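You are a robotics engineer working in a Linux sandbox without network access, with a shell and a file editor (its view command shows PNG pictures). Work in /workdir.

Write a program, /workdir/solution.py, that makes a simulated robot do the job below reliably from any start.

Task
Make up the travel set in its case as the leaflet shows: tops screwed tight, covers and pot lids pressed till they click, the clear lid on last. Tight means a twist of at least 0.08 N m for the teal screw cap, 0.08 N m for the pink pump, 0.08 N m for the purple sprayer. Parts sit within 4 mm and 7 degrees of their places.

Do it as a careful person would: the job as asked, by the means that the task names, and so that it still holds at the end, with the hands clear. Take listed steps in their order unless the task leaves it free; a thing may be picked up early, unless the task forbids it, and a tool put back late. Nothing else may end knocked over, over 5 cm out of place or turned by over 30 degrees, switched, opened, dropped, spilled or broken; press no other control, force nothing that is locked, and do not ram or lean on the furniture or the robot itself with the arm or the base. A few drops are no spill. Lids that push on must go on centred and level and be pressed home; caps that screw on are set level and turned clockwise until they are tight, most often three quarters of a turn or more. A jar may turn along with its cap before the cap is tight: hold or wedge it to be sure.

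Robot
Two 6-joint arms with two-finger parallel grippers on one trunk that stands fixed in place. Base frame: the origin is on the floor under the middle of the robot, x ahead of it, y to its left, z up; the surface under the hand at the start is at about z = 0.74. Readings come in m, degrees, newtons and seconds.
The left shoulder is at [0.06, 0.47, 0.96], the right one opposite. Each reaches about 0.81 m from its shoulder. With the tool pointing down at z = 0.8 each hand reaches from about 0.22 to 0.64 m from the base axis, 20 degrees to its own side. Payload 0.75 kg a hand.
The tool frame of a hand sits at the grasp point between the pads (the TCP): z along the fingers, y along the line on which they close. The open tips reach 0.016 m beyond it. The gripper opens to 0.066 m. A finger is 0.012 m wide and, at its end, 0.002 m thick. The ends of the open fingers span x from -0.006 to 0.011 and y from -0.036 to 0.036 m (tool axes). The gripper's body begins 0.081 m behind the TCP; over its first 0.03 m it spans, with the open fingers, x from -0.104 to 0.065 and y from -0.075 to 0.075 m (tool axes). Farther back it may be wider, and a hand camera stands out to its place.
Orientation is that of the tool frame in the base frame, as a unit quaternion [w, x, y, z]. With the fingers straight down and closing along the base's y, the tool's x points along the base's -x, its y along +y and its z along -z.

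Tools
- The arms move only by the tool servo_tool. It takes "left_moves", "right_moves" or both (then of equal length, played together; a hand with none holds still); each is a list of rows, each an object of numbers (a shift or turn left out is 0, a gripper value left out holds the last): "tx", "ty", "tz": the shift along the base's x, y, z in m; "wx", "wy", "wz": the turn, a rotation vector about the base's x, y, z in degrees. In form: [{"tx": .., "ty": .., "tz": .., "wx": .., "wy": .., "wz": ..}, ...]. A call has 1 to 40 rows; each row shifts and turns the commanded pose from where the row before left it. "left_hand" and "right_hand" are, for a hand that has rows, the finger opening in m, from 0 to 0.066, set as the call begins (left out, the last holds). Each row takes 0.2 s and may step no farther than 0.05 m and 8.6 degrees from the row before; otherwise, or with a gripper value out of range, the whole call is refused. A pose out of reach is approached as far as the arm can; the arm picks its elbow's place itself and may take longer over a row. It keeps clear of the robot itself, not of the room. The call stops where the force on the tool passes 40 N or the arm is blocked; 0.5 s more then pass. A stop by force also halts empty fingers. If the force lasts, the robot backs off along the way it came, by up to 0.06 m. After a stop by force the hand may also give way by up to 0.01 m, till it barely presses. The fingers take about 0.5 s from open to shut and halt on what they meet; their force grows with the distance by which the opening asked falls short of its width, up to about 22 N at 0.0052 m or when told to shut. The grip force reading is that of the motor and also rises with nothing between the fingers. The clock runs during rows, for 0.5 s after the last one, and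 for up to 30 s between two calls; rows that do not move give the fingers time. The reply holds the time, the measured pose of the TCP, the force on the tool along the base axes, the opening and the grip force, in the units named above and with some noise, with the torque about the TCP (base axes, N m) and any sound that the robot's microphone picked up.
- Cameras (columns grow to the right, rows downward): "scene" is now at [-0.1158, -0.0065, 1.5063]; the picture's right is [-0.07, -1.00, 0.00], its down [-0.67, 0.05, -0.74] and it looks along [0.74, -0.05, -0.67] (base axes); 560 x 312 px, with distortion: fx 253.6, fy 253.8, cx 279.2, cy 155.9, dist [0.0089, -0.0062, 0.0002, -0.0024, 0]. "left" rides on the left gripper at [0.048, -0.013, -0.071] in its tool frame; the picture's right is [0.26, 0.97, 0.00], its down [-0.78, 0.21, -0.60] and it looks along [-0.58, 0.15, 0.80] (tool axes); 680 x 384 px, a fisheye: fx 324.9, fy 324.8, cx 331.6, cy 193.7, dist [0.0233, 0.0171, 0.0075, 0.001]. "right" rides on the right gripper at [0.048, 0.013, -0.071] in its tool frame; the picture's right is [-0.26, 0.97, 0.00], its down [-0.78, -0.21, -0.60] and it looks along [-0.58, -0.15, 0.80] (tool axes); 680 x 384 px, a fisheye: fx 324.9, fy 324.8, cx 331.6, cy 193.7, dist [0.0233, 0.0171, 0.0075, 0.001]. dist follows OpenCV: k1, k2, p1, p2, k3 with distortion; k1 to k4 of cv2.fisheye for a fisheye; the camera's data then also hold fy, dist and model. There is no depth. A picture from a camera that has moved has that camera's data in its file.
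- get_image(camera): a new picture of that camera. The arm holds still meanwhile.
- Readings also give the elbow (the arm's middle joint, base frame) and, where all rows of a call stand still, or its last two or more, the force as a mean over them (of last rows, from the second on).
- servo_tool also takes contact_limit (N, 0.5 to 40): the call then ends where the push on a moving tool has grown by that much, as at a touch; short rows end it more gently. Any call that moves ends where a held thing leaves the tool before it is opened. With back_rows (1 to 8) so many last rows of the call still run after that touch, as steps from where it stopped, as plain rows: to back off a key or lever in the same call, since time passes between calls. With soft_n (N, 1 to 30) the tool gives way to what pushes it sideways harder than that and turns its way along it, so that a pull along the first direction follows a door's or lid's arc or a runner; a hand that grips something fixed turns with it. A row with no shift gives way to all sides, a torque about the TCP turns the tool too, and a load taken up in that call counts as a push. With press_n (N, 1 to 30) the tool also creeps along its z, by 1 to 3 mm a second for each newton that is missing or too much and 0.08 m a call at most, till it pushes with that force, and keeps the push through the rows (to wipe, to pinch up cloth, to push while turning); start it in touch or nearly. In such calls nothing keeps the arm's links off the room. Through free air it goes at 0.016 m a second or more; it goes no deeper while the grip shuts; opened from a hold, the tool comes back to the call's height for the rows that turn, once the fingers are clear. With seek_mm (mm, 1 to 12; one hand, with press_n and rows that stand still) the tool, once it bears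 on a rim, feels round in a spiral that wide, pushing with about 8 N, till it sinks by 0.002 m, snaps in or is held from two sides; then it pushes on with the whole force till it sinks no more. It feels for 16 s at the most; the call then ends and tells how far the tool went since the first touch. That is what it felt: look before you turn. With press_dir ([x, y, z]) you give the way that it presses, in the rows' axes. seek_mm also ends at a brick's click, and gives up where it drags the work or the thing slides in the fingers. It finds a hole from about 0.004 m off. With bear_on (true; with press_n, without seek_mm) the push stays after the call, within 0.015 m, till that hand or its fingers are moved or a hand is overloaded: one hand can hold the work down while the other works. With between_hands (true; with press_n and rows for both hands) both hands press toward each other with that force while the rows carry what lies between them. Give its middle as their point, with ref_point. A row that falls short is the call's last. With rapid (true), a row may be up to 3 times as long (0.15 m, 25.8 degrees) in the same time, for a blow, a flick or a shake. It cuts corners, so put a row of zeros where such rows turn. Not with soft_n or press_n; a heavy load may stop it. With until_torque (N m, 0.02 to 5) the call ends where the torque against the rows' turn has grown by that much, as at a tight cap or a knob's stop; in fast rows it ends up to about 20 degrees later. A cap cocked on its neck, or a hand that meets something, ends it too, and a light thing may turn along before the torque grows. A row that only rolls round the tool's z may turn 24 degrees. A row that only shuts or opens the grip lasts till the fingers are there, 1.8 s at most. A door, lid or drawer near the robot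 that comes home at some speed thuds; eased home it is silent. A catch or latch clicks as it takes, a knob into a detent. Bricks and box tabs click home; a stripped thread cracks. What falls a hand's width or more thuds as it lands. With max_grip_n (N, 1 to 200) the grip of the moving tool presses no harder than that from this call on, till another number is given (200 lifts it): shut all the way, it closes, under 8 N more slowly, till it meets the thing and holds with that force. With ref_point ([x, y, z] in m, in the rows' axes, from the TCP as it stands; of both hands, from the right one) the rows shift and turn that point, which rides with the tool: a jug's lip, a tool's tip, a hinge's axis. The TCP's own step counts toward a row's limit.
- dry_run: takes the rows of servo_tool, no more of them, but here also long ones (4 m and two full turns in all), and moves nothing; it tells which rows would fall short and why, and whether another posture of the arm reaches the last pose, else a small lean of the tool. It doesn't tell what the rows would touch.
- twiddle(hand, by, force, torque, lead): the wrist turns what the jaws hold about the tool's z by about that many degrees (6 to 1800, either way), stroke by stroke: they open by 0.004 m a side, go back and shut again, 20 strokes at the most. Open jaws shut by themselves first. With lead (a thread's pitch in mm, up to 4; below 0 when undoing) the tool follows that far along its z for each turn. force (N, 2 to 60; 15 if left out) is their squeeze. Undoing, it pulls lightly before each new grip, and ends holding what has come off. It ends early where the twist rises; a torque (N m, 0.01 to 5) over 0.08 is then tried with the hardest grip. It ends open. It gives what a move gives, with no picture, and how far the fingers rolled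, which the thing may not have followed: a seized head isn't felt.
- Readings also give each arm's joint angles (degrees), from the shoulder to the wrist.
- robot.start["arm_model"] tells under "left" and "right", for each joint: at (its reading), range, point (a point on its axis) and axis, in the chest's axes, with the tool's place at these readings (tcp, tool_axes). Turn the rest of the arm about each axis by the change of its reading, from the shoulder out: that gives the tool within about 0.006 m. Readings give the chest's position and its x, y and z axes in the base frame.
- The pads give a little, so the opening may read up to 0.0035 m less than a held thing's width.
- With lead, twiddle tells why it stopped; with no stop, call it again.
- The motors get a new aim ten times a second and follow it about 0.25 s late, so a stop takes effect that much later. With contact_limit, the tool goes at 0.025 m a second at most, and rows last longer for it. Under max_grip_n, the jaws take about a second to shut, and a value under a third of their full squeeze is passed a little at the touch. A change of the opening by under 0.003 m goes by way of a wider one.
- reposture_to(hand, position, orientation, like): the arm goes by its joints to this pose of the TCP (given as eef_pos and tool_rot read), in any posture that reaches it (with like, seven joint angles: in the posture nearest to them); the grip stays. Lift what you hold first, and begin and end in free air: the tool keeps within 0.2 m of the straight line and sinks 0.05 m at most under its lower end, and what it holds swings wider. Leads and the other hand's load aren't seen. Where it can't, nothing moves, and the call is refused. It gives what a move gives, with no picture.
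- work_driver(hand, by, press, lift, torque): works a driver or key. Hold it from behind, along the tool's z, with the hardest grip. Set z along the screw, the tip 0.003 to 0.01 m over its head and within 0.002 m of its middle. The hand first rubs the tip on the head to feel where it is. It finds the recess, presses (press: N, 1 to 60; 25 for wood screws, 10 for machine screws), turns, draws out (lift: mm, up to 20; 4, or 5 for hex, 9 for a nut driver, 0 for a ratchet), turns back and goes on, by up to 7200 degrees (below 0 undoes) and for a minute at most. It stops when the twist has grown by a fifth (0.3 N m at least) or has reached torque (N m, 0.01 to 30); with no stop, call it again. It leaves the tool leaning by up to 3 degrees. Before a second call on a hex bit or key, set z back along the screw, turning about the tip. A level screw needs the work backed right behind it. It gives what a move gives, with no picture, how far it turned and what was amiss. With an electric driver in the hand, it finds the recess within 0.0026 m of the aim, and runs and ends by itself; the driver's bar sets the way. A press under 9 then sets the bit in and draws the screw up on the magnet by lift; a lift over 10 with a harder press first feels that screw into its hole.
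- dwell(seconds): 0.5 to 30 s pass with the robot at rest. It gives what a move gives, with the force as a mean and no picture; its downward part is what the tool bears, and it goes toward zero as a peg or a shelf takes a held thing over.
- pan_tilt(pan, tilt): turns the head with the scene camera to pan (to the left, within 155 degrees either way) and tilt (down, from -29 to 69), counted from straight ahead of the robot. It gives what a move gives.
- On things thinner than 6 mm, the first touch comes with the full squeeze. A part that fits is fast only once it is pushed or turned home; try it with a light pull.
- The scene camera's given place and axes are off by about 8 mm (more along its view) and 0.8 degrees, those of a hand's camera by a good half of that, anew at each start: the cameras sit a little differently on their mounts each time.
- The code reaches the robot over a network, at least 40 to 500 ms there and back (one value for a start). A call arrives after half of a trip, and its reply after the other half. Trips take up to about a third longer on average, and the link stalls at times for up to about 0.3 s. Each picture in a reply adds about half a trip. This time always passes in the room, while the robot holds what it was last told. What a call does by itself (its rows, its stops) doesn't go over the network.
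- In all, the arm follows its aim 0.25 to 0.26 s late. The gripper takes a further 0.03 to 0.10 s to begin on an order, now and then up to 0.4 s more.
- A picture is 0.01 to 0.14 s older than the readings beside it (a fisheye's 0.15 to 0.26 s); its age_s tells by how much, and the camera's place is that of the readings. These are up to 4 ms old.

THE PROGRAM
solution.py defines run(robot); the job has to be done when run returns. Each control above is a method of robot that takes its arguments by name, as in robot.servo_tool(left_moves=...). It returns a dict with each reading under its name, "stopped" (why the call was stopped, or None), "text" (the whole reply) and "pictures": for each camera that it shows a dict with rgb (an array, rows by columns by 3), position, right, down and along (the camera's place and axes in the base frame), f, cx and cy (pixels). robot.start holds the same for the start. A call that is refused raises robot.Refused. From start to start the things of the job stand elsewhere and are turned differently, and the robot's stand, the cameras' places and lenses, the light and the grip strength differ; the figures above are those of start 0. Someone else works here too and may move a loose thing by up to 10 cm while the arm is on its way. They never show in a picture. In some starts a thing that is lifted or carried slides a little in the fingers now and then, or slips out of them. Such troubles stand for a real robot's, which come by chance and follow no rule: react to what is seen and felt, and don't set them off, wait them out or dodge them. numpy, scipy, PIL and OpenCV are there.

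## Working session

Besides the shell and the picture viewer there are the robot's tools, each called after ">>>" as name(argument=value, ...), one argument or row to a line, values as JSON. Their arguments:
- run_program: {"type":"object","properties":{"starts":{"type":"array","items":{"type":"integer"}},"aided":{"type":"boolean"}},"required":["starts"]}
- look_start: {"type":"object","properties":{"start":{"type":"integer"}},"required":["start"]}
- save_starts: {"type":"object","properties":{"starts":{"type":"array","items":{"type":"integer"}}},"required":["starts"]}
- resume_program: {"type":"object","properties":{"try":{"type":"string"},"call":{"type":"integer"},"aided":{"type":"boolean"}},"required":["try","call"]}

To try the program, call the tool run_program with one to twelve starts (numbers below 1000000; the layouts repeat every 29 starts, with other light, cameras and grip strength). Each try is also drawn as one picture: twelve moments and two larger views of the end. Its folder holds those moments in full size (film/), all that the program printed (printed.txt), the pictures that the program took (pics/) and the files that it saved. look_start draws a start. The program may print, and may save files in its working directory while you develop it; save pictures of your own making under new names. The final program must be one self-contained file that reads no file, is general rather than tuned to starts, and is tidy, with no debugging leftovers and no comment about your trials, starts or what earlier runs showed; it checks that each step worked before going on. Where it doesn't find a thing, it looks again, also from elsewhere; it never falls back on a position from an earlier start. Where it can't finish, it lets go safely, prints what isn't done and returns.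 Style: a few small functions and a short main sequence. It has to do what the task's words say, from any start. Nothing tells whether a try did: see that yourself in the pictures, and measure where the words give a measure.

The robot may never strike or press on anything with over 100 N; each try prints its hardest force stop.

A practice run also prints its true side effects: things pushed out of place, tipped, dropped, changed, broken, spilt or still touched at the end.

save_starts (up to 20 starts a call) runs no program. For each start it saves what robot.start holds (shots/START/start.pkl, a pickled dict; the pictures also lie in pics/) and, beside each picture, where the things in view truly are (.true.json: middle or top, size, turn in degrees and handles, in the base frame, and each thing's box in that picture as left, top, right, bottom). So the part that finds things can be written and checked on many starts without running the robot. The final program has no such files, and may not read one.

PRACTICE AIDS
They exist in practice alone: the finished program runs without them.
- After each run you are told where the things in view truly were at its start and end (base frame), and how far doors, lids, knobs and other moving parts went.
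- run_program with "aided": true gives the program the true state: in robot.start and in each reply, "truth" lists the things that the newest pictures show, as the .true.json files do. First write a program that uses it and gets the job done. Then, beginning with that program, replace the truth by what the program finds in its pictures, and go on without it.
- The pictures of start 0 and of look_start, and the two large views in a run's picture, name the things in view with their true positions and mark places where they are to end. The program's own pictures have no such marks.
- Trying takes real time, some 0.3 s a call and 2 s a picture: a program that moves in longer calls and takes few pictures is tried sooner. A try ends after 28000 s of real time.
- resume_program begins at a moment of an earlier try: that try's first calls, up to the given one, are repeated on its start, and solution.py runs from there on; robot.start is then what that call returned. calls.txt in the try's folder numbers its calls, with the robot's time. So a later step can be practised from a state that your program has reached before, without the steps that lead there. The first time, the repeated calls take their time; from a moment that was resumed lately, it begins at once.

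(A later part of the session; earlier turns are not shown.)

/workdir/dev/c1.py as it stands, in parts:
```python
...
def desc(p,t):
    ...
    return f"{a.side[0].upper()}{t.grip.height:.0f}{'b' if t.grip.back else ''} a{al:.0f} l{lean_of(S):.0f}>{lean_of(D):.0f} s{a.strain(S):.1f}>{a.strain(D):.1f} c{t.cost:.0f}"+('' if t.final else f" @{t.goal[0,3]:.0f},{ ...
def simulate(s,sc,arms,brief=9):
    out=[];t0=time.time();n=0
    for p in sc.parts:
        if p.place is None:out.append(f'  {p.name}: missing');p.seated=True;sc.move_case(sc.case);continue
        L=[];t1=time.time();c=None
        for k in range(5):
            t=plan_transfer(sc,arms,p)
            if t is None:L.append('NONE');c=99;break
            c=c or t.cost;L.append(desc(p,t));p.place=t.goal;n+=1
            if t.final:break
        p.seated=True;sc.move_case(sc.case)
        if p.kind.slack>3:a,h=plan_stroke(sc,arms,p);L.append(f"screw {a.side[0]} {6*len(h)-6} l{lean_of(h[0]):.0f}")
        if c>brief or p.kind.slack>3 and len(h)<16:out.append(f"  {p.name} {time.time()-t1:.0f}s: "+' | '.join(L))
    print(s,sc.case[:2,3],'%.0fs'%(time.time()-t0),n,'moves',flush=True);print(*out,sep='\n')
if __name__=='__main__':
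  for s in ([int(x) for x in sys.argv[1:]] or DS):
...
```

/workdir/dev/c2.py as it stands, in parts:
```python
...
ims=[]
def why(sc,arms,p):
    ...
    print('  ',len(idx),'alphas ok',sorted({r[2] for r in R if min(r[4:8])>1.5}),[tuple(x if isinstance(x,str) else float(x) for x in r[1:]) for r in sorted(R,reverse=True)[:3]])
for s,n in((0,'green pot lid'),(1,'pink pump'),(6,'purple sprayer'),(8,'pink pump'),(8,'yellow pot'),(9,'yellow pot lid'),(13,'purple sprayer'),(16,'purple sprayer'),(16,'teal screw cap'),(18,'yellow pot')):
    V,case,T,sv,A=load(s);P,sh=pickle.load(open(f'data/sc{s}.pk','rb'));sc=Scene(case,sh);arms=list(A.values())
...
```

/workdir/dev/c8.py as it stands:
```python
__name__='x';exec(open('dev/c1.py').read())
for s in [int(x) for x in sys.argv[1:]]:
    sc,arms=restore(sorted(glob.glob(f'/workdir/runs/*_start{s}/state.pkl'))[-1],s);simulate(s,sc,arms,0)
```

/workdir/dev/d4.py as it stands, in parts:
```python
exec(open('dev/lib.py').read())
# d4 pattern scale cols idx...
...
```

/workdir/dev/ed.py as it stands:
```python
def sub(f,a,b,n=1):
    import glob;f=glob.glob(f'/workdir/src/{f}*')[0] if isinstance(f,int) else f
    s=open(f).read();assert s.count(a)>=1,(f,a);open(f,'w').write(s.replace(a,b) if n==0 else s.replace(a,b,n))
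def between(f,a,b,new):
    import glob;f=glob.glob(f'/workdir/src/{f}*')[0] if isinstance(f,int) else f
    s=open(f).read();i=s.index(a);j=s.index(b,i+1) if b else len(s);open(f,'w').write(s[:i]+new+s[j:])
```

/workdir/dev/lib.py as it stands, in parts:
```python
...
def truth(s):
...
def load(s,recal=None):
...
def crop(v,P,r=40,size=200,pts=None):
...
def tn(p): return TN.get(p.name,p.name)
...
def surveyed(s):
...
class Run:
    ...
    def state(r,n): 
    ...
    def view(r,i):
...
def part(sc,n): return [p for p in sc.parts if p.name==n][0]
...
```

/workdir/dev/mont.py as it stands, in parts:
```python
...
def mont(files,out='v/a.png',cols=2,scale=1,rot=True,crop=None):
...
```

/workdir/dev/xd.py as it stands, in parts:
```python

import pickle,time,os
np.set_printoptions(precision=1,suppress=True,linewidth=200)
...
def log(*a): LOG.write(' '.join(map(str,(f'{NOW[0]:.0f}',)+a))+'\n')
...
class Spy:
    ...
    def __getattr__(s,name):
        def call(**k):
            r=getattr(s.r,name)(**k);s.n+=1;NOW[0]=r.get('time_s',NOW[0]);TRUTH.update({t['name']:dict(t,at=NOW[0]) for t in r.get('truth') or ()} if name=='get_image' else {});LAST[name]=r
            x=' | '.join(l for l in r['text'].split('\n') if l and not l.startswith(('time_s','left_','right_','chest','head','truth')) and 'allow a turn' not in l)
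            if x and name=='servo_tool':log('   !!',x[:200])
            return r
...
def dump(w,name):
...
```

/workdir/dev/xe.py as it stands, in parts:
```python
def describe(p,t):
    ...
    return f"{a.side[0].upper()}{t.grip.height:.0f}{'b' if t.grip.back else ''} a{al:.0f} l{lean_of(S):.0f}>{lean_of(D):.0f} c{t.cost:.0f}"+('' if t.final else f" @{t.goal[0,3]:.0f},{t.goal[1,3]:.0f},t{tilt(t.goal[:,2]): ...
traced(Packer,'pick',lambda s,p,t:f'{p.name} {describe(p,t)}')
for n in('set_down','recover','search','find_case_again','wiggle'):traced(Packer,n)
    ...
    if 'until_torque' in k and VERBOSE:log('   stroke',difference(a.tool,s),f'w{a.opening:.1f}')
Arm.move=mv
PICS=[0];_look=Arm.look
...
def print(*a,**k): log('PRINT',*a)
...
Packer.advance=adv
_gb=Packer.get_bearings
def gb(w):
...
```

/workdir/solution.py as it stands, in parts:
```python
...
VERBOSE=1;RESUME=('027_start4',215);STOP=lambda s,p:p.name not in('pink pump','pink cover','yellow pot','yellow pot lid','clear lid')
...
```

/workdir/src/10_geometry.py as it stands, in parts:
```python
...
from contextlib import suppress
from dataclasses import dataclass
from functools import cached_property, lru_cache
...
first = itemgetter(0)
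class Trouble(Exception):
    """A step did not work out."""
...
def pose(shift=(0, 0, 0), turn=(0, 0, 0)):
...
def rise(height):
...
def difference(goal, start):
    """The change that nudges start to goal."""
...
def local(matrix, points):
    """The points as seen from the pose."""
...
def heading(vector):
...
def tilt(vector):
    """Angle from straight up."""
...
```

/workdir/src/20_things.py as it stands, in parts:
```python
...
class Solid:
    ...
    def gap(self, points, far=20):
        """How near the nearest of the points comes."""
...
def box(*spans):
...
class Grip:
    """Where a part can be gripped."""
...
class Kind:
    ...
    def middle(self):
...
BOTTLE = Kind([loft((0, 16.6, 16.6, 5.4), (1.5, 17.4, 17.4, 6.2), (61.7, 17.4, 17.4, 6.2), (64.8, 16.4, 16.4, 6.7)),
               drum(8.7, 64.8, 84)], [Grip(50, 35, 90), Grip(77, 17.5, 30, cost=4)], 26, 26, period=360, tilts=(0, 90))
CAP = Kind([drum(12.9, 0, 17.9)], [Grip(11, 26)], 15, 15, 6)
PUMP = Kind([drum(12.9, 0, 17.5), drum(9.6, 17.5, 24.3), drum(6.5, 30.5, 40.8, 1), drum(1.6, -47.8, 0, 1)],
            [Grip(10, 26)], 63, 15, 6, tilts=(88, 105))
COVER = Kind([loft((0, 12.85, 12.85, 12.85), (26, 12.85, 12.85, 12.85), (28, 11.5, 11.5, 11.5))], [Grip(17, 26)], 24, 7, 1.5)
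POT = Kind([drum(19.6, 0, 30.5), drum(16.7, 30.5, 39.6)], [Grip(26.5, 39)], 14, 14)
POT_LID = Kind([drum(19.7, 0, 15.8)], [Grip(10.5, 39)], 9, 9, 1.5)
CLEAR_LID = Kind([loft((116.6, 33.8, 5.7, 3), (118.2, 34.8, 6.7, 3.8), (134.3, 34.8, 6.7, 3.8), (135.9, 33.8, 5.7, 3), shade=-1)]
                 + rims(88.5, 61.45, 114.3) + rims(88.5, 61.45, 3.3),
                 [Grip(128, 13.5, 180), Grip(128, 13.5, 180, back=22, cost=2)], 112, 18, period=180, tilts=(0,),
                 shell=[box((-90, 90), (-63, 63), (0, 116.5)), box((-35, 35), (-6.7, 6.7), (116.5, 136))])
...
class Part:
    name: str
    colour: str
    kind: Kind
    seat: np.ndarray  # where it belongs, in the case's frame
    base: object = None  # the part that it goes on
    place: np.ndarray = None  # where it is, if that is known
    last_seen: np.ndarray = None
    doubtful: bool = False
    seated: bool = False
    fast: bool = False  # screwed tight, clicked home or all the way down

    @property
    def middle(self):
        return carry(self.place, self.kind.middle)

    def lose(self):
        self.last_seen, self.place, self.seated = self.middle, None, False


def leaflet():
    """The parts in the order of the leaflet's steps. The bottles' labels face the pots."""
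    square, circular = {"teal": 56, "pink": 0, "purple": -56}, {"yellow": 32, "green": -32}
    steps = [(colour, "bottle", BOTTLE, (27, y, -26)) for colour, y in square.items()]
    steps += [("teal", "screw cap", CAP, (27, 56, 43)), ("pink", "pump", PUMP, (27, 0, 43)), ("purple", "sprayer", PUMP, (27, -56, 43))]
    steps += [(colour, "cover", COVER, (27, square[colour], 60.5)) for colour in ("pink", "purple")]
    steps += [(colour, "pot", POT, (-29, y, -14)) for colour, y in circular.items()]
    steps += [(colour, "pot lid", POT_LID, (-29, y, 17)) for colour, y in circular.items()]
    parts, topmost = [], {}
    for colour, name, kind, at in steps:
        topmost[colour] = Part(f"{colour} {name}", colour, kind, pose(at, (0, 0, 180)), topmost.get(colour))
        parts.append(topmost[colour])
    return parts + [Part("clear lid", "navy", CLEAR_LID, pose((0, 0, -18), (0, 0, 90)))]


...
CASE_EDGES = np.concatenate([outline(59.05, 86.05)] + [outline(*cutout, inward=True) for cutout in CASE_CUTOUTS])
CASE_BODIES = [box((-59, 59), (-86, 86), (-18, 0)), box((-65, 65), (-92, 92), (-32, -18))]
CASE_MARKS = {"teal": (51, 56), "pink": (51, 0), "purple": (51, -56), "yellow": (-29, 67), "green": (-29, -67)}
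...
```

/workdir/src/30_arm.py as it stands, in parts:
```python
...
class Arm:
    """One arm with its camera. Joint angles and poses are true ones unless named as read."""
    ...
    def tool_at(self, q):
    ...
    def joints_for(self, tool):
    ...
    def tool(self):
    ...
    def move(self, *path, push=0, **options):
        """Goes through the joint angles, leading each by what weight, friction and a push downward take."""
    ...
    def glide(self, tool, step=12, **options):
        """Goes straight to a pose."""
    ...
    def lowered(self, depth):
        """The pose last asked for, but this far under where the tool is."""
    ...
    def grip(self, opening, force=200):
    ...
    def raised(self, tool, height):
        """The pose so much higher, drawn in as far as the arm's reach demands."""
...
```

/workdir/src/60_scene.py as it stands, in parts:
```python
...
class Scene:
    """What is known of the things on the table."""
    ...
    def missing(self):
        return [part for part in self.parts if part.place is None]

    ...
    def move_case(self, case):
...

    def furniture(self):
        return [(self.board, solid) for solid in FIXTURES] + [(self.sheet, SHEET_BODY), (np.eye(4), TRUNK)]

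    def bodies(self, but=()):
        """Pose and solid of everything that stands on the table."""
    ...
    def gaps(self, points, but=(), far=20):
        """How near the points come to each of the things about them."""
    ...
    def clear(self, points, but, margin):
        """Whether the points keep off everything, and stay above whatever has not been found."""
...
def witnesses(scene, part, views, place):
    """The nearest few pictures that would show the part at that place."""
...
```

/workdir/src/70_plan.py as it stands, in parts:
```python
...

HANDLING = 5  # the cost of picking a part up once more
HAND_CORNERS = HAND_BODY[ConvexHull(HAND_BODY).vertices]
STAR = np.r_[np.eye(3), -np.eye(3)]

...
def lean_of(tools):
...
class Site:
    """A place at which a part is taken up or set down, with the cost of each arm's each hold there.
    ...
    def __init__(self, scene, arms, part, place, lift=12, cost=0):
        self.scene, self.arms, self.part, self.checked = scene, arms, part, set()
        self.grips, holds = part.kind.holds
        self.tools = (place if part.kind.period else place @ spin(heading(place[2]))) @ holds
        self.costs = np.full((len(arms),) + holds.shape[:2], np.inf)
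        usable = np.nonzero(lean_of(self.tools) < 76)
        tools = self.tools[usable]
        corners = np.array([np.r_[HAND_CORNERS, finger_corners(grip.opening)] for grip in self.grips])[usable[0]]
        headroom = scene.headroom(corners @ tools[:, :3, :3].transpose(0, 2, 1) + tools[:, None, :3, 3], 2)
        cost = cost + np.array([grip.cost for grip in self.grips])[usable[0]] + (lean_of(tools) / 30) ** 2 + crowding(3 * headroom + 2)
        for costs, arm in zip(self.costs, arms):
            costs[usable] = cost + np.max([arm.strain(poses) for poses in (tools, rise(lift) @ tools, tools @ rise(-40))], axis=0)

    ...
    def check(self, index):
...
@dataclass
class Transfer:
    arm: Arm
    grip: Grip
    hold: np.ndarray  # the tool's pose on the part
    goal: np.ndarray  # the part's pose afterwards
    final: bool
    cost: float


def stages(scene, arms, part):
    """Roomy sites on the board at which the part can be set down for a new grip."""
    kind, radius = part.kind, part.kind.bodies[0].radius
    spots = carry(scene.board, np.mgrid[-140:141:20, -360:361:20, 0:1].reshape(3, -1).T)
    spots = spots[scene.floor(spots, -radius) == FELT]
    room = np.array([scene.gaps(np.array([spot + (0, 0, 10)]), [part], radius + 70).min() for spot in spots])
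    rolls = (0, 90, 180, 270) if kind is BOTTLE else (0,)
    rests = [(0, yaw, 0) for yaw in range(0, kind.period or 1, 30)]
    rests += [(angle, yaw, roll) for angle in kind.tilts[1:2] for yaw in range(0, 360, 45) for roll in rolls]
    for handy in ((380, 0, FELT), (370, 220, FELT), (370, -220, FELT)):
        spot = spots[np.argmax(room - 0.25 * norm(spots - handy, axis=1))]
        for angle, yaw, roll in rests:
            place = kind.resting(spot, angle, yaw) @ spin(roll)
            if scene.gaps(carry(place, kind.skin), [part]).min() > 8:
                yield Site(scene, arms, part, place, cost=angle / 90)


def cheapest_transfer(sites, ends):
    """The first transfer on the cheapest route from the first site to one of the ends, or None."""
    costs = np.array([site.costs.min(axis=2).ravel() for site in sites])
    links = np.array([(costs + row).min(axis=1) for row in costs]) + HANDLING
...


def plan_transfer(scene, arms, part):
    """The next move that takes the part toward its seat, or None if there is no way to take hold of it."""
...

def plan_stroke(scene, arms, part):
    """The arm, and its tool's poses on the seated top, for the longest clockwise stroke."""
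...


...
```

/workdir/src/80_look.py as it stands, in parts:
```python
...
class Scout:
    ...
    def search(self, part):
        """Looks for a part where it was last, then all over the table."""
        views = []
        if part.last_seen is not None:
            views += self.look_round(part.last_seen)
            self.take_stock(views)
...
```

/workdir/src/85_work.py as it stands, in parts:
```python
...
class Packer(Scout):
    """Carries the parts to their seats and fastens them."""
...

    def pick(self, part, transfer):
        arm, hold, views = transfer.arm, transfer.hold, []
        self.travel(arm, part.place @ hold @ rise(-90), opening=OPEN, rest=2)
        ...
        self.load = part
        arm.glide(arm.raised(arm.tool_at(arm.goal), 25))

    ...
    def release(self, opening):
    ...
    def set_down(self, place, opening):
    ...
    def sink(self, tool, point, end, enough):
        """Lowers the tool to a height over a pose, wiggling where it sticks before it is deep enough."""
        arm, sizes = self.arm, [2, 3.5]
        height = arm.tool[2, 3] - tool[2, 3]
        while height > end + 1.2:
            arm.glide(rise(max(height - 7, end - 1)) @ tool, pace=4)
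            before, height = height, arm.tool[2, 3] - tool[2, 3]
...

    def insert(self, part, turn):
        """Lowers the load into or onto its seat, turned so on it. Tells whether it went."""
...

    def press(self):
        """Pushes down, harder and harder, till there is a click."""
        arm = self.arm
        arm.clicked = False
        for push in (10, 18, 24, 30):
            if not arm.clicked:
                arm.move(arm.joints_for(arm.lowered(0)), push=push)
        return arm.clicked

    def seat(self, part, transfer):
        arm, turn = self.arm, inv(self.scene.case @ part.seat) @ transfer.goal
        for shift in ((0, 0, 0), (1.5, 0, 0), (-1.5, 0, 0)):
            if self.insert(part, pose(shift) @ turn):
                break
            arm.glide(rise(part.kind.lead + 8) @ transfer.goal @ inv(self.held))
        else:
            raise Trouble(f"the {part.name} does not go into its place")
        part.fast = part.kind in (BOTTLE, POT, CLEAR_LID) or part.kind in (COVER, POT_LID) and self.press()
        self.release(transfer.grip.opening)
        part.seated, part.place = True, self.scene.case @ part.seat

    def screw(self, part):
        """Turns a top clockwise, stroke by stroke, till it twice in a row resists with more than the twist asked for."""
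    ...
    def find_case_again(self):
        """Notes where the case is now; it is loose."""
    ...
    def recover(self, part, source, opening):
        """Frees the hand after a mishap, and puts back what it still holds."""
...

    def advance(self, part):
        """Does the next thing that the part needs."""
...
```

```bash
cd /workdir && python - <<'EOF'
from PIL import Image
im=Image.open('runs/031_start4/film.png');print(im.size)
w,h=im.size;im.crop((0,int(h*.55),w,h)).save('v/a.png')
EOF
ls runs/031_start4/film; grep -n "goal\|place\|end" shots/4/pics/*scene.true.json | head -5 | cut -c1-300
```

```text
(1280, 1000)
00_367s.png
01_387s.png
02_431s.png
03_456s.png
04_483s.png
05_544s.png
06_573s.png
07_642s.png
08_677s.png
09_714s.png
10_793s.png
11_809s.png
```

View /workdir/v/a.png

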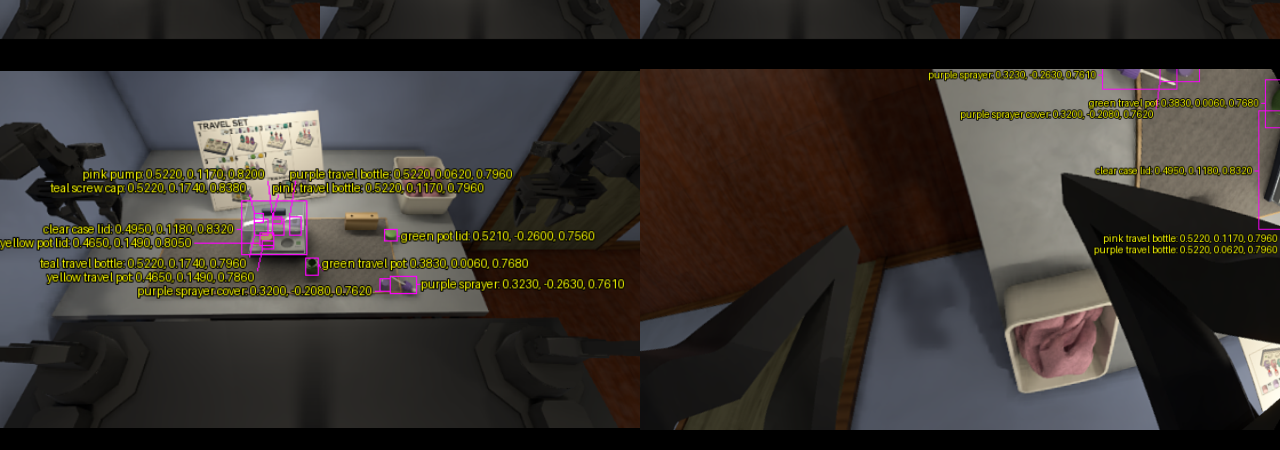

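```bash
cd /workdir && python - <<'EOF'
exec(open('dev/ed.py').read())
sub('dev/xe.py',"Arm.move=mv","""    elif VERBOSE>1 and REF and norm(difference(a.tool,REF[0])[:3])<18:log('     g',difference(a.tool_at(a.goal),REF[0])[:3],'is',difference(a.tool,REF[0]),'dq',np.round(100*(a.joints-a.goal)).astype(int),'tr',a.trail[:3],'F',np.round(LAST['servo_tool'][a.side+'_ft_force']))
REF=[];_ss=Packer.sight_seat
def ss(w,p,v):
    r=_ss(w,p,v)
    if w.load:T=w.arm.tool_at(w.arm.goal);REF[:]=[pose(r[:3,3]-(T@w.held)[:3,3])@T]
    return r
Packer.sight_seat=ss
Arm.move=mv""")
sub(20,"pose((0, 0, -18), (0, 0, 90))","pose((0, 0, -16), (0, 0, 90))")
sub(20,"(-18, 0)), box((-65, 65), (-92, 92), (-32, -18))","(-16, 0)), box((-65, 65), (-92, 92), (-32, -16))")
sub(20,"112, 18, period=180","110, 16, period=180")
sub(85,"part.kind in (BOTTLE, POT, CLEAR_LID) or part.kind in (COVER, POT_LID) and self.press()","part.kind in (COVER, POT_LID, CLEAR_LID) and self.press() or part.kind in (BOTTLE, POT, CLEAR_LID)")
EOF
dev/mk 2 "('031_start4',321)" "lambda s,p:p.name not in('pink cover','clear lid')"
```

```text
(no output)
```

>>> resume_program(
  try="031_start4",
  call=321,
  aided=true,
)

```text
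start 4: the program ran to its end; ended at 691 s after 69 calls; force stops 0; side effects: none; picture: runs/032_start4/film.png
truly, at the start (base frame, m): teal travel bottle middle [0.419, 0.263, 0.79], turned 172.0 degrees; pink travel bottle middle [0.327, 0.484, 0.79], turned -179.0 degrees; purple travel bottle middle [0.336, 0.557, 0.782], turned -143.0 degrees; yellow travel pot middle [0.351, -0.068, 0.768], turned -37.0 degrees; green travel pot middle [0.383, 0.006, 0.768], turned -109.0 degrees; clear case lid middle [0.514, 0.426, 0.816], turned 68.0 degrees; teal screw cap middle [0.382, 0.077, 0.757], turned 46.0 degrees; pink pump middle [0.548, -0.328, 0.753], turned 30.0 degrees; purple sprayer middle [0.322, -0.263, 0.761], turned -21.0 degrees; pink pump cover middle [0.411, -0.1, 0.762], turned -105.0 degrees; purple sprayer cover middle [0.32, -0.208, 0.762], turned 21.0 degrees; yellow pot lid middle [0.512, -0.194, 0.756], turned -16.0 degrees; green pot lid middle [0.521, -0.26, 0.756], turned 27.0 degrees; brown felt board middle [0.455, 0.118, 0.771], turned -90.0 degrees; travel case middle [0.495, 0.118, 0.764], turned -90.0 degrees
truly, at the end (base frame, m): teal travel bottle middle [0.523, 0.175, 0.796], turned -90.0 degrees; pink travel bottle middle [0.523, 0.117, 0.796], turned -90.0 degrees; purple travel bottle middle [0.522, 0.062, 0.796], turned -90.0 degrees; yellow travel pot middle [0.351, -0.068, 0.768], turned -37.0 degrees; green travel pot middle [0.383, 0.006, 0.768], turned -109.0 degrees; clear case lid middle [0.496, 0.119, 0.832], turned 90.0 degrees; teal screw cap middle [0.523, 0.175, 0.838], turned -25.0 degrees; pink pump middle [0.523, 0.117, 0.82], turned 72.0 degrees; purple sprayer middle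 [0.323, -0.263, 0.761], turned -21.0 degrees; pink pump cover middle [0.523, 0.117, 0.855], turned -159.0 degrees; purple sprayer cover middle [0.32, -0.208, 0.762], turned 21.0 degrees; yellow pot lid middle [0.512, -0.194, 0.756], turned -16.0 degrees; green pot lid middle [0.521, -0.26, 0.756], turned 27.0 degrees
```

```bash
cd /workdir && dev/lg 200
```

```text
0 == pink cover call 321
0 pick pink cover L17 a-30 l30>30 c10
591 refit #1 [0.3 -0.6 0 0 0 -0] 0.73/81 ERR [0.1 -0.6 0] t0/0
594 refit #2 [0.1 0.2 0 0 0 0] 0.80/177 ERR [0.1 -0.4 0] t0/0
610 check_hold #3 [-0.3 0.2 -0.4 0 0 0] 0.93/38 w24.3 ERR [-0.5 0.1 -0.5] t0/0
610 sight_seat [0.2 0.1 0 0 0 0] 0.98/237 0.00/0
618 g [0 0 14] is [1.3 0.9 13.4 0 0 0.1] dq [-12 19 -26 -12 11 5] tr [0 1 1] F [-1 0 2]
618 sink True [1.3 0.9 13.4 0.1 0 0.1]
619 check_hold #4 [0 0.1 -0.1 0 0 0] 1.00/33 w24.3 ERR [0.4 0 -0.2] t0/0
619 sight_seat [0.6 0 0.1 0 0 -0.1] 0.99/224 0.00/0
621 g [0 0 10] is [0.3 1 8.3 0.2 0.4 0.1] dq [-11 28 -22 -9 29 27] tr [0 1 0.8] F [-2 1 0]
622 g [-0.1 -0.7 10.4] is [1.7 -0.7 9.3 -0.2 0 0] dq [-9 31 -32 4 -10 -1] tr [0 0 0] F [0 0 0]
624 g [-1.2 -0.2 10.1] is [0.4 -0.4 9.4 -0.2 0.3 -0.2] dq [-9 29 -33 13 -4 -23] tr [0 0 0] F [3 -1 -1]
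625 g [-1.4 0.1 10] is [-0.1 -0.3 9 -0.1 0.4 -0.1] dq [-8 27 -23 24 -10 -20] tr [0 0 0] F [0 0 1]
626 g [0 0 2] is [1.9 0.2 3.6 0 -0.4 0.1] dq [-7 -10 -11 -6 -25 4] tr [0 1 1] F [0 0 1]
628 g [0 0 0.5] is [0.2 0.2 1.3 0 0.2 0] dq [-7 -1 -11 8 20 17] tr [0 1 1] F [-2 1 2]
628 sink True [0.2 0.2 1.3 -0.1 0.2 0.1]
629 !! heard: snap
629 g [0 0 1.3] is [0.2 -0.6 0 -0.1 0.2 -0] dq [-4 26 -14 32 3 -10] tr [0 1 1] F [0 1 10]
629 press True [0.7 -0.6 0.1]
630 g [0.2 -0.6 0] is [0.5 -0.7 0.4 -0.2 0.1 -0] dq [1 -4 2 0 -11 0] tr [-0.4 -1 -1] F [2 0 -1]
634 == purple cover call 350
634 == yellow pot call 350
634 == green pot call 350
634 == yellow pot lid call 350
634 == green pot lid call 350
634 == clear lid call 350
634 pick clear lid L128 a-20 l20>20 c7
637 refit #5 [-0.2 -0.7 0 0 0 -0.1] 1.19/514 ERR [0.3 -0.7 -0] t0/0
639 refit #6 [0 0 0 0 0 -0] 1.20/1030 ERR [0.2 -0.8 -0] t0/0
649 check_hold #7 [-1.5 0 -0.7 0.1 -0.1 -0.1] 1.24/299 w13.4 ERR [0.7 0.4 -0.7] t1/1
649 sight_seat [0 0 0 0 0 0] 0.48/168
669 sink True [0.7 1.6 24.9 0 0 -0.1]
670 check_hold #8 [-0.1 0 0 0 0 0] 1.24/304 w13.4 ERR [-0.3 -0.1 -1.6] t0/0
670 sight_seat [0 0 0 0 0 0] 0.60/150
675 g [0 0.1 11.9] is [0.2 1 11.4 -0.2 0.1 -0.4] dq [-20 4 7 33 7 -74] tr [0 1 1] F [-2 0 -3]
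676 g [0 0.1 4.4] is [0.8 1.2 4.5 -0.1 0 -0.1] dq [-20 1 -1 17 6 -34] tr [0 1 1] F [0 -1 -1]
677 g [0 0.1 -1] is [0.4 1.4 -1 -0.1 0 -0.1] dq [-19 -11 22 15 -10 -35] tr [0 1 1] F [0 0 -2]
677 sink True [0.4 1.4 -1 -0.1 0 -0.1]
678 g [0 0.1 -1] is [0.6 1.1 -1.4 -0.2 0 -0.1] dq [-19 -1 14 25 -9 -45] tr [0 1 1] F [-2 2 9]
679 g [0 0.1 -1.4] is [0.5 1.1 -1.3 -0.2 0.1 -0.2] dq [-22 -2 8 33 4 -53] tr [0 1 1] F [-1 1 17]
681 g [0 0.1 -1.3] is [0.7 1 -1.5 -0.5 0.1 -0.2] dq [-31 -1 16 64 -9 -73] tr [0 1 1] F [-2 2 21]
682 g [0 0.1 -1.5] is [0.7 1 -1.4 -0.5 0.2 -0.2] dq [-31 2 6 63 3 -73] tr [0 1 1] F [0 1 26]
682 press False [0.2 -0.2 -1.4]
683 g [0.7 1 -1.4] is [0.6 0.7 -1.2 -0.7 0.1 -0.6] dq [-4 0 0 22 0 -50] tr [-1 -1 -1] F [-1 -2 -4]
691 end cpu 2
```

```bash
cd /workdir && python - <<'EOF'
exec(open('dev/ed.py').read())
sub(10,"from dataclasses import dataclass","from copy import copy\nfrom dataclasses import dataclass, replace")
sub(20,"[Grip(10, 26)], 63,","[Grip(10, 26), Grip(-14, 3.2, cost=5), Grip(-30, 3.2, cost=7)], 63,")
sub(20,"    doubtful: bool = False\n","    failures: tuple = ()  # poses of the tool at which its handling went wrong\n    doubtful: bool = False\n")
sub(60,"    def furniture(self):",'''    def without(self, part):
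        scene = copy(self)
        scene.parts = [other for other in self.parts if other is not part]
        return scene

    def at_turn_of(self, part):
        """The scene as it will be when the steps before the part's are done."""
        scene, step = copy(self), self.parts.index(part)
        scene.parts = [replace(other, place=self.case @ other.seat) for other in self.parts[:step]] + self.parts[step:]
        return scene

    def furniture(self):''')
sub(70,'''        for costs, arm in zip(self.costs, arms):
''','''        for failure in part.failures:
            cost += 6 * (norm(tools[:, :, 3] - failure[:, 3], axis=1) < 120) * (norm((tools - failure)[:, :, :3], axis=(1, 2)) < 0.9)
        for costs, arm in zip(self.costs, arms):
''')
between(70,"def cheapest_transfer(","def plan_stroke(",'''def plan_transfer(scene, arms, part, direct=True):
    """The first move on the cheapest route to the part's seat, or None. If not direct, it is a move to the open board."""
    source = Site(scene, arms, part, part.place)
    while source.costs.min() < np.inf and source.best(source.costs.min(axis=2).argmin()) not in source.checked:
        source.check(source.best(source.costs.min(axis=2).argmin()))
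    if source.costs.min() == np.inf:
        return None
    sites = [source, Site(scene, arms, part, scene.case @ part.seat, part.kind.lead + 6), *stages(scene, arms, part)]
    costs = np.array([site.costs.min(axis=2).ravel() for site in sites])
    links = np.array([(costs + row).min(axis=1) for row in costs]) + HANDLING
    while True:
        links[:2, :2] += 0 if direct else np.inf
        totals, following = dijkstra(links, indices=1, return_predecessors=True)
        if totals[0] == np.inf:
            return None
        holds, here = [], 0
        while here != 1:
            way = np.argmin(costs[here] + costs[following[here]])
            holds += [(at, sites[at].best(way)) for at in (here, following[here])]
            here = following[here]
        unchecked = [(at, index) for at, index in holds if index not in sites[at].checked]
        if not unchecked:
            (_, taken), (at, left) = holds[:2]
            hold = inv(part.place) @ source.tools[taken[1:]]
            return Transfer(part, arms[taken[0]], source.grips[taken[1]], hold, sites[at].tools[left[1:]] @ inv(hold), at == 1, totals[0])
        for at, index in unchecked:
            sites[at].check(index)
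            costs[at] = sites[at].costs.min(axis=2).ravel()
            links[at] = links[:, at] = (costs + costs[at]).min(axis=1) + HANDLING


def cost_of(transfer):
    return transfer.cost if transfer else np.inf


def plan_step(scene, arms, part, direct=True):
    """The part's next move, or that of a neighbour which had better be out of the way first."""
    best = plan_transfer(scene, arms, part, direct)
    least = cost_of(best)
    for other in scene.parts:
        if least > AWKWARD and other is not part and other.place is not None and not other.seated:
            if norm(other.middle - part.middle) < other.kind.bodies[0].radius + 130:
                cost = cost_of(plan_transfer(scene.without(other), arms, part, direct))
                aside = plan_transfer(scene, arms, other, direct=False) if cost + 2 * HANDLING < least else None
                if cost + cost_of(aside) - HANDLING < least:
                    best, least = aside, cost + aside.cost - HANDLING
    return best


def plan_rescue(scene, arms, part):
    """A move for a part that would be hard to get at once the earlier ones stand in the case, or None."""
    later = scene.at_turn_of(part)
    cost = cost_of(plan_transfer(later, arms, part)) if norm(part.middle - scene.case[:3, 3]) < 220 else 0
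    later.parts = later.parts[later.parts.index(part):]
    if cost > AWKWARD and cost_of(plan_transfer(later, arms, part)) + 2 * HANDLING <= cost:
        return plan_step(scene, arms, part, direct=False)
    return None


''')
sub(70,"HANDLING = 5  # the cost of picking a part up once more\n","HANDLING = 5  # the cost of picking a part up once more\nAWKWARD = 24  # above this cost it is worth looking for another way\n")
sub(70,"class Transfer:\n","class Transfer:\n    part: Part\n")
# work
sub(85,'''    def pick(self, part, transfer):
        arm, hold, views = transfer.arm, transfer.hold, []''','''    def pick(self, transfer):
        part, arm, hold, views = transfer.part, transfer.arm, transfer.hold, []''')
sub(85,"arm.glide(arm.raised(arm.tool_at(arm.goal), 25))","in_case = CASE_BODIES[0].gap(local(self.scene.case, part.middle[None]) * (1, 1, 0)) < 1\n        arm.glide(arm.raised(arm.tool_at(arm.goal), 25 + in_case * part.kind.lead))")
sub(85,'''        arm, sizes = self.arm, [2, 3.5]
        height = arm.tool[2, 3] - tool[2, 3]
        while height > end + 1.2:
            arm.glide(rise(max(height - 7, end - 1)) @ tool, pace=4)''','''        arm, sizes = self.arm, [2, 3.5]
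        height = arm.tool[2, 3] - tool[2, 3]
        while height > end + 1.2:
            arm.glide(arm.lowered(min(7, height - end + 1)), pace=4)''')
between(85,"    def press(","    def screw(",'''    def press(self):
        """Pushes down, harder and harder, till there is a click."""
        arm = self.arm
        for push in (10, 18, 24, 30):
            if not arm.clicked:
                arm.move(arm.joints_for(arm.lowered(0)), push=push)
        return arm.clicked

    def seat(self, transfer):
        part, arm, turn = self.load, self.arm, inv(self.scene.case @ self.load.seat) @ transfer.goal
        arm.clicked = False
        for shift in ((0, 0, 0), (0, 0, 0), (1.5, 0, 0), (-1.5, 0, 0)):
            if self.insert(part, pose(shift) @ turn) and (part.kind not in (COVER, POT_LID) or self.press()):
                break
            arm.glide(rise(part.kind.lead + 8) @ transfer.goal @ inv(self.held))
        else:
            raise Trouble(f"the {part.name} does not go into its place")
        self.release(transfer.grip.opening)
        part.place, part.seated, part.fast = self.scene.case @ part.seat, True, part.kind not in (CAP, PUMP)

''')
between(85,"    def advance(",None,'''    def carry_out(self, transfer):
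        part, source = transfer.part, transfer.part.place
        try:
            self.pick(transfer)
            if transfer.final:
                self.seat(transfer)
            else:
                self.set_down(transfer.goal, transfer.grip.opening)
        except Trouble:
            if part.place is not None:
                part.failures += (self.arm.tool,)
                self.recover(part, source, transfer.grip.opening)
                part.lose()
                self.find_case_again()
            raise

    def advance(self, part):
        """Does the next thing that the part needs."""
        for lost in self.scene.missing:
            self.search(lost)
        if part.seated:
            self.screw(part)
            self.find_case_again()
        else:
            transfer = plan_step(self.scene, self.arms, part)
            if not transfer:
                raise Trouble(f"there is no way to take hold of the {part.name}")
            self.carry_out(transfer)

    def make_room(self):
        """Fetches the parts from behind the case while it is still empty."""
        for part in self.scene.parts[1:]:
            with suppress(Trouble):
                for _ in range(2):
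                    transfer = part.place is not None and plan_rescue(self.scene, self.arms, part)
                    if not transfer:
                        break
                    self.carry_out(transfer)

    def fit_in(self, part):
        for step in itertools.takewhile(lambda _: not part.fast, itertools.count()):
            if step > 6:
                raise Trouble(f"the {part.name} could not be fitted")
            try:
                self.advance(part)
            except Trouble as trouble:
                print(f"{part.name}: {trouble}")


''')
sub(80,"        if part.last_seen is not None:\n","        if part.place is None and part.last_seen is not None:\n")
sub(90,"    for part in","    packer.make_room()\n    for part in")
sub('dev/xe.py',"lambda s,p,t:f'{p.name} {describe(p,t)}'","lambda s,t:f'{t.part.name} {describe(t.part,t)}'")
sub('dev/xe.py',"_gb=Packer",'''_fi=Packer.fit_in
def fi(w,p):
    if p.base and not p.base.fast:return log('SKIPPED',p.name)
    try:_fi(w,p)
    except Trouble as e:log('FAILED',e)
Packer.fit_in=fi
_dr=Arm.drive
def dr(a,*p,**k):
    try:_dr(a,*p,**k)
    finally:
        with open('drives.pkl','ab') as f:pickle.dump(dict(side=a.side,aim=a.aim,reading=a.reading,trail=a.trail.copy(),goal=a.goal-a.offsets,calls=CALLS[:],stopped=a.stopped,t=NOW[0],by=[sys._getframe(i).f_code.co_name for i in range(1,7)]),f);CALLS.clear()
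Arm.drive=dr
_gb=Packer''')
sub('dev/xd.py',"import pickle,time,os","import pickle,time,os,sys\nCALLS=[]")
sub('dev/xd.py',"            if x and name==","            if name=='servo_tool':CALLS.append(k)\n            if x and name==")
between('dev/c1.py',"def simulate(","if __name__",'''def simulate(s,sc,arms,brief=20):
    out=[];t0=time.time();n=0
    for p in sc.parts[1:]:
        for k in range(2):
            t=p.place is not None and plan_rescue(sc,arms,p)
            if not t:break
            out.append(f'  rescue {p.name}: {t.part.name if t.part is not p else ""} {desc(t.part,t)}');t.part.place=t.goal;n+=1
    for p in sc.parts:
        if p.place is None:out.append(f'  {p.name}: missing');p.seated=True;sc.move_case(sc.case);continue
        L=[];t1=time.time();c=0
        for k in range(6):
            t=plan_step(sc,arms,p)
            if t is None:L.append('NONE');c=99;break
            c=max(c,t.cost+99*(t.part is not p));L.append((t.part.name+' ' if t.part is not p else '')+desc(t.part,t));t.part.place=t.goal;n+=1
            if t.final:break
        p.seated=True;sc.move_case(sc.case)
        if p.kind.slack>3:a,h=plan_stroke(sc,arms,p);L.append(f"screw {a.side[0]} {6*len(h)-6} l{lean_of(h[0]):.0f}")
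        if c>brief or p.kind.slack>3 and len(h)<9:out.append(f"  {p.name} {time.time()-t1:.0f}s: "+' | '.join(L))
    print(s,sc.case[:2,3],'%.0fs'%(time.time()-t0),n,'moves',flush=True)
    for l in out:print(l)
''')
sub('dev/c8.py',"arms,0)","arms)")
EOF
(python dev/c1.py 0 1 6 8 9 > /tmp/a.txt 2>&1 &  python dev/c1.py 13 14 16 18 21 25 > /tmp/b.txt 2>&1; python dev/c8.py 4 5 >> /tmp/b.txt; wait; cat /tmp/a.txt /tmp/b.txt | cut -c1-250)
```

```text
0 [538.  72.] 9s 14 moves
  pink bottle: missing
  green pot lid 0s: NONE
1 [498.  16.] 10s 17 moves
  purple bottle 2s: L50 a120 l30>30 s0.9>0.1 c27 @481,239,t90 | L50 a-40 l50>40 s0.3>0.0 c17 @358,-64,t0 | R50 a-30 l30>30 s0.0>0.3 c7
  pink pump 1s: R-14 a100 l31>5 s1.4>0.0 c38 @338,-296,t105 | R10 a60 l45>60 s0.3>0.1 c14 | screw l 102 l30
  purple sprayer 1s: R10 a-110 l14>5 s1.3>0.0 c29 @338,-296,t105 | R10 a60 l45>60 s0.3>0.2 c14 | screw r 120 l30
  pink cover: missing
6 [486.  68.] 9s 17 moves
  rescue purple sprayer:  L-14 a110 l29>5 s1.8>0.0 c36 @320,42,t105
  pink bottle 1s: L50 a90 l0>0 s0.0>0.0 c21 @346,356,t90 | L50 a50 l40>50 s0.0>0.0 c14
8 [510.  20.] 11s 19 moves
  rescue yellow pot: clear lid L128 a0 l0>0 s0.0>0.0 c16 @450,200,t0
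  rescue yellow pot: clear lid L128 a0 l0>0 s0.0>0.0 c16 @450,200,t0
  purple bottle 2s: L50 a-90 l0>0 s0.0>0.0 c25 @402,-0,t90 | R50 a-60 l30>60 s0.0>0.3 c18 @430,-280,t0 | R50 a-20 l20>20 s0.4>1.5 c8
  pink pump 0s: NONE | screw l 102 l30
  yellow pot 1s: clear lid L128 a0 l0>0 s0.0>0.0 c16 @450,260,t0 | L26 a20 l20>20 s0.5>0.0 c10
9 [498. 112.] 8s 13 moves
  pink pump: missing
  yellow pot lid 0s: R10 a50 l50>50 s0.6>1.9 c22
13 [490.  12.] 12s 16 moves
  pink bottle 1s: L50 a-80 l10>10 s0.0>0.0 c22 @562,212,t90 | L50 a50 l40>50 s0.9>0.0 c15
  purple sprayer 2s: R-14 a-100 l10>5 s0.2>0.0 c32 @390,-220,t105 | R10 a70 l35>70 s0.0>0.3 c14 | screw r 120 l30
14 [474.  28.] 11s 18 moves
  purple bottle 3s: L77 a90 l16>30 s0.0>0.0 c40 @357,231,t90 | L50 a60 l30>60 s0.0>0.5 c23 @334,208,t0 | L50 a0 l0>0 s0.0>0.0 c13 @334,28,t0 | R50 a-30 l30>30 s0.0>0.7 c8
  pink pump 2s: R10 a-90 l15>15 s0.4>0.0 c26 @374,-284,t105 | R10 a60 l45>60 s0.0>0.2 c14 | screw l 102 l30
16 [434.  60.] 14s 20 moves
  rescue teal screw cap:  L11 a30 l30>30 s1.7>0.0 c17 @274,80,t0
  purple bottle 3s: L50 a90 l0>0 s0.5>0.0 c25 @294,272,t90 | L50 a-40 l50>40 s0.8>0.3 c18 @294,240,t0 | L50 a20 l20>20 s0.3>0.5 c7
  pink pump 2s: R10 a90 l15>15 s0.0>0.0 c30 @400,-126,t105 | R10 a-60 l45>60 s0.2>0.2 c14 | screw l 162 l20
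  purple sprayer 1s: R10 a100 l18>5 s1.8>0.0 c29 @420,-226,t105 | R10 a70 l35>70 s0.0>0.4 c14 | screw r 126 l30
  pink cover 1s: R17 a-110 l20>20 s0.0>0.0 c22 @424,-230,t90 | R17 a50 l40>50 s0.0>0.0 c11
18 [514.  80.] 9s 15 moves
  rescue yellow pot:  L26 a30 l30>30 s0.4>0.0 c15 @354,160,t0
  teal screw cap 0s: NONE | screw l 162 l10
21 [490. 168.] 10s 16 moves
  rescue green pot:  L26 a40 l40>40 s0.9>0.0 c18 @330,8,t0
25 [530.  28.] 8s 16 moves
  purple bottle 1s: L50 a-90 l0>0 s0.0>0.0 c26 @413,231,t90 | R77 a-50 l40>50 s1.5>0.0 c19
  pink pump 1s: R10 a110 l4>5 s0.0>0.0 c21 @376,-218,t105 | R10 a60 l45>60 s0.0>0.2 c14 | screw r 60 l40
4 [482. 132.] 11s 15 moves
  pink pump 2s: R10 a120 l30>20 s0.0>1.5 c27 @322,124,t105 | L10 a-70 l35>70 s0.3>0.6 c14 | screw l 162 l20
5 [514.  32.] 7s 15 moves
  purple sprayer 0s: NONE | screw r 126 l40
```

```bash
cd /workdir && python - <<'EOF'
exec(open('dev/ed.py').read())
sub(70,'def stages(scene, arms, part):','def stages(scene, arms, part, shunned):')
sub(70,'''    room = np.array([scene.gaps(np.array([spot + (0, 0, 10)]), [part], radius + 70).min() for spot in spots])
''','''    room = np.array([scene.gaps(np.array([spot + (0, 0, 10)]), [part], radius + 70).min() for spot in spots])
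    for point in shunned:
        room -= np.maximum(radius + 110 - norm(spots - point, axis=1), 0)
''')
sub(70,'''part, direct=True):
    """The first move on the cheapest route to the part's seat, or None. If not direct, it is a move to the open board."""''','''part, shunned=()):
    """The first move on the cheapest route to the part's seat, or None. If spots are shunned, it is a move away from them."""''')
sub(70,"*stages(scene, arms, part)]","*stages(scene, arms, part, shunned)]")
sub(70,"+= 0 if direct else np.inf","+= np.inf if shunned else 0")
sub(70,"part, direct=True):","part, shunned=()):")
sub(70,"part, direct)","part, shunned)",0)
sub(70,"other, direct=False)","other, [part.middle])")
sub(70,"part, direct=False)","part, [part.middle])")
s=open('dev/c2.py').read();i=s.index('for s,n in')
open('dev/c2.py','w').write(s[:i]+'''for x in sys.argv[1:]:
    s,n=x.split(':');s=int(s)
    if glob.glob(f'runs/*_start{s}/state.pkl'):
        d=sorted(glob.glob(f'runs/*_start{s}/state.pkl'))[-1].split('/')[1]
        if glob.glob(f'runs/{d}/views.pkl'):sc,arms,V,T=surveyed(s)
        else:r=Run(d);sc,arms=r.state(0);V=[r.view(i)[0] for i in range(19,37)]
    else:
        V,case,T,sv,A=load(s);P,sh=pickle.load(open(f'data/sc{s}.pk','rb'));sc=Scene(case,sh);arms=list(A.values())
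        for p,(pl,c) in zip(sc.parts,P):p.place=pl
    p=part(sc,n);ims.append(crop(witnesses(sc,p,V,p.place)[0],p.middle,90,290))
    print(s,n,p.middle.round(),round(tilt(p.place[:,2])),round(heading(p.place[:,2])),'sheet',local(sc.sheet,p.middle).round());why(sc,arms,p)
mont(ims,'v/a.png',4,1,False)
''')
EOF
python dev/c1.py 8; python dev/c2.py "0:green pot lid" "8:pink pump" "18:teal screw cap" "5:purple sprayer"
```

```text
8 [510.  20.] 12s 19 moves
  rescue yellow pot: clear lid L128 a0 l0>0 s0.0>0.0 c16 @450,200,t0
  rescue yellow pot: clear lid L128 a0 l0>0 s0.0>0.0 c16 @450,200,t0
  purple bottle 2s: L50 a-90 l0>0 s0.0>0.0 c25 @402,-0,t90 | R50 a-60 l30>60 s0.0>0.3 c18 @430,-280,t0 | R50 a-20 l20>20 s0.4>1.5 c8
  pink pump 0s: NONE | screw l 102 l30
  yellow pot 1s: clear lid L128 a0 l0>0 s0.0>0.0 c16 @450,260,t0 | L26 a20 l20>20 s0.5>0.0 c10
0 green pot lid [ 639. -117.  756.] 0 118 sheet [ -92. -223.   16.]
   14 alphas ok [] [('r', -30.0, 30.0, -4.3, 0.5, 6.2, 20.0, 4.6), ('r', -40.0, 40.0, -8.5, -3.7, -3.9, 16.9, 4.3), ('r', 30.0, 30.0, -8.9, -4.2, 1.6, 20.0, 4.1)]
8 pink pump [654. -44. 753.] 90 -71 sheet [ -31. -185.   13.]
   0 alphas ok [] []
18 teal screw cap [ 646. -262.  754.] 26 110 sheet [ -27. -398.   14.]
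   9 alphas ok [] [('r', 10.0, 32.0, -8.1, 0.5, 5.7, 17.7, 9.0), ('r', -10.0, 33.0, -8.4, -0.3, 7.6, 20.0, 5.8), ('r', -10.0, 32.0, -12.3, -7.4, 4.2, 20.0, 8.9)]
5 purple sprayer [622. -38. 761.] 90 -49 sheet [-71.  25.  21.]
   17 alphas ok [] [('r', -80.0, 31.0, 2.6, 6.8, 0.7, 20.0, 9.5), ('r', -90.0, 30.0, -0.3, 4.5, -3.0, 20.0, 8.1), ('r', -80.0, 31.0, -1.5, 1.0, -6.8, 20.0, 11.4)]
```

View /workdir/v/a.png

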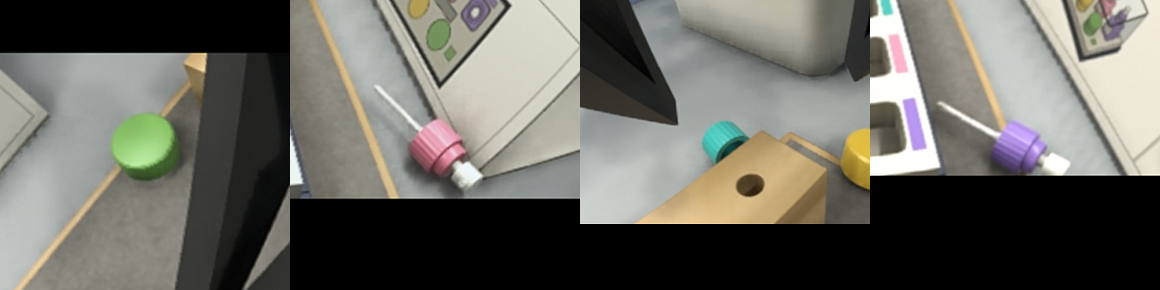

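```bash
cd /workdir && python - <<'EOF'
exec(open('dev/lib.py').read())
names=[tn(p) for p in leaflet()]
for s in range(29):
    T=truth(s);c=np.array(T['travel case']['centre'])*1000;o=[]
    for n in names:
        if n not in T:o.append(n+' UNSEEN');continue
        p=np.array(T[n]['centre'])*1000;r=min(np.hypot(p[0]-60,p[1]-y) for y in(470,-470));b=p-c+(40,0,0)
        if r>625 or b[0]>115 or (b[0]>62 and -360<b[1]<-200):o.append(f"{n.replace('travel ','')} r{r:.0f} b{b[0]:.0f},{b[1]:.0f} t{T[n]['tilt']}")
    print(s,'; '.join(o))
EOF
```

```text
0 pink bottle r578 b124,303 t0; green pot lid r682 b141,-189 t0
1 purple bottle r662 b239,263 t90; pink pump r689 b198,-138 t89; purple sprayer r633 b187,-238 t105; pink pump cover r565 b142,-312 t0
2 pink pump cover r592 b121,-197 t0; yellow pot lid r612 b180,-279 t0
3 clear case lid r541 b130,320 t4
4 
5 purple sprayer r685 b141,-62 t88; yellow pot r567 b117,208 t0
6 teal screw cap UNSEEN; purple sprayer r686 b160,-1 t105; green pot lid r646 b145,-184 t0
7 teal screw cap r681 b172,-260 t0; pink pump r614 b148,-351 t88; pink pump cover r626 b44,-144 t0; clear case lid r520 b125,324 t0
8 pink pump r722 b180,-52 t90; yellow pot r624 b139,130 t0; green pot lid r624 b159,-201 t23
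9 pink pump UNSEEN; yellow pot lid r671 b133,-174 t0; green pot lid r564 b125,-370 t0
10 pink pump r716 b150,-12 t88; pink pump cover r664 b184,-162 t90; green pot lid r530 b126,-389 t18
11 yellow pot r648 b79,-146 t0; yellow pot lid r716 b269,-320 t0
12 yellow pot lid r682 b272,-348 t0
13 purple sprayer r485 b64,-330 t88
14 pink pump r611 b129,-173 t88
15 pink pump r676 b262,-327 t90; purple sprayer r533 b122,-358 t88
16 teal screw cap r677 b147,-63 t0; pink pump r527 b67,-210 t88; purple sprayer r649 b160,-130 t90; purple sprayer cover r591 b180,-266 t89
17 pink pump cover r636 b178,-212 t89; yellow pot lid r713 b160,-40 t22; clear case lid r539 b131,334 t4
18 teal screw cap r601 b173,-342 t89; yellow pot r670 b147,8 t0
19 yellow pot lid r577 b162,-337 t19
20 pink pump r707 b162,-52 t105; pink pump cover r624 b173,-229 t90; green pot lid r536 b73,-227 t0
21 green pot r696 b124,-174 t0; green pot lid r623 b63,-216 t0
22 teal screw cap r695 b140,-44 t0; pink pump r615 b195,-314 t90
23 teal screw cap r616 b195,-311 t0; pink pump cover r609 b131,-181 t0
24 yellow pot lid r669 b107,-140 t0; green pot lid r691 b241,-369 t0
25 yellow pot r677 b146,121 t0; clear case lid r609 b148,314 t0
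26 pink pump cover r588 b130,-363 t0
27 teal screw cap r604 b148,-223 t0
28 pink pump r720 b150,-118 t88
```

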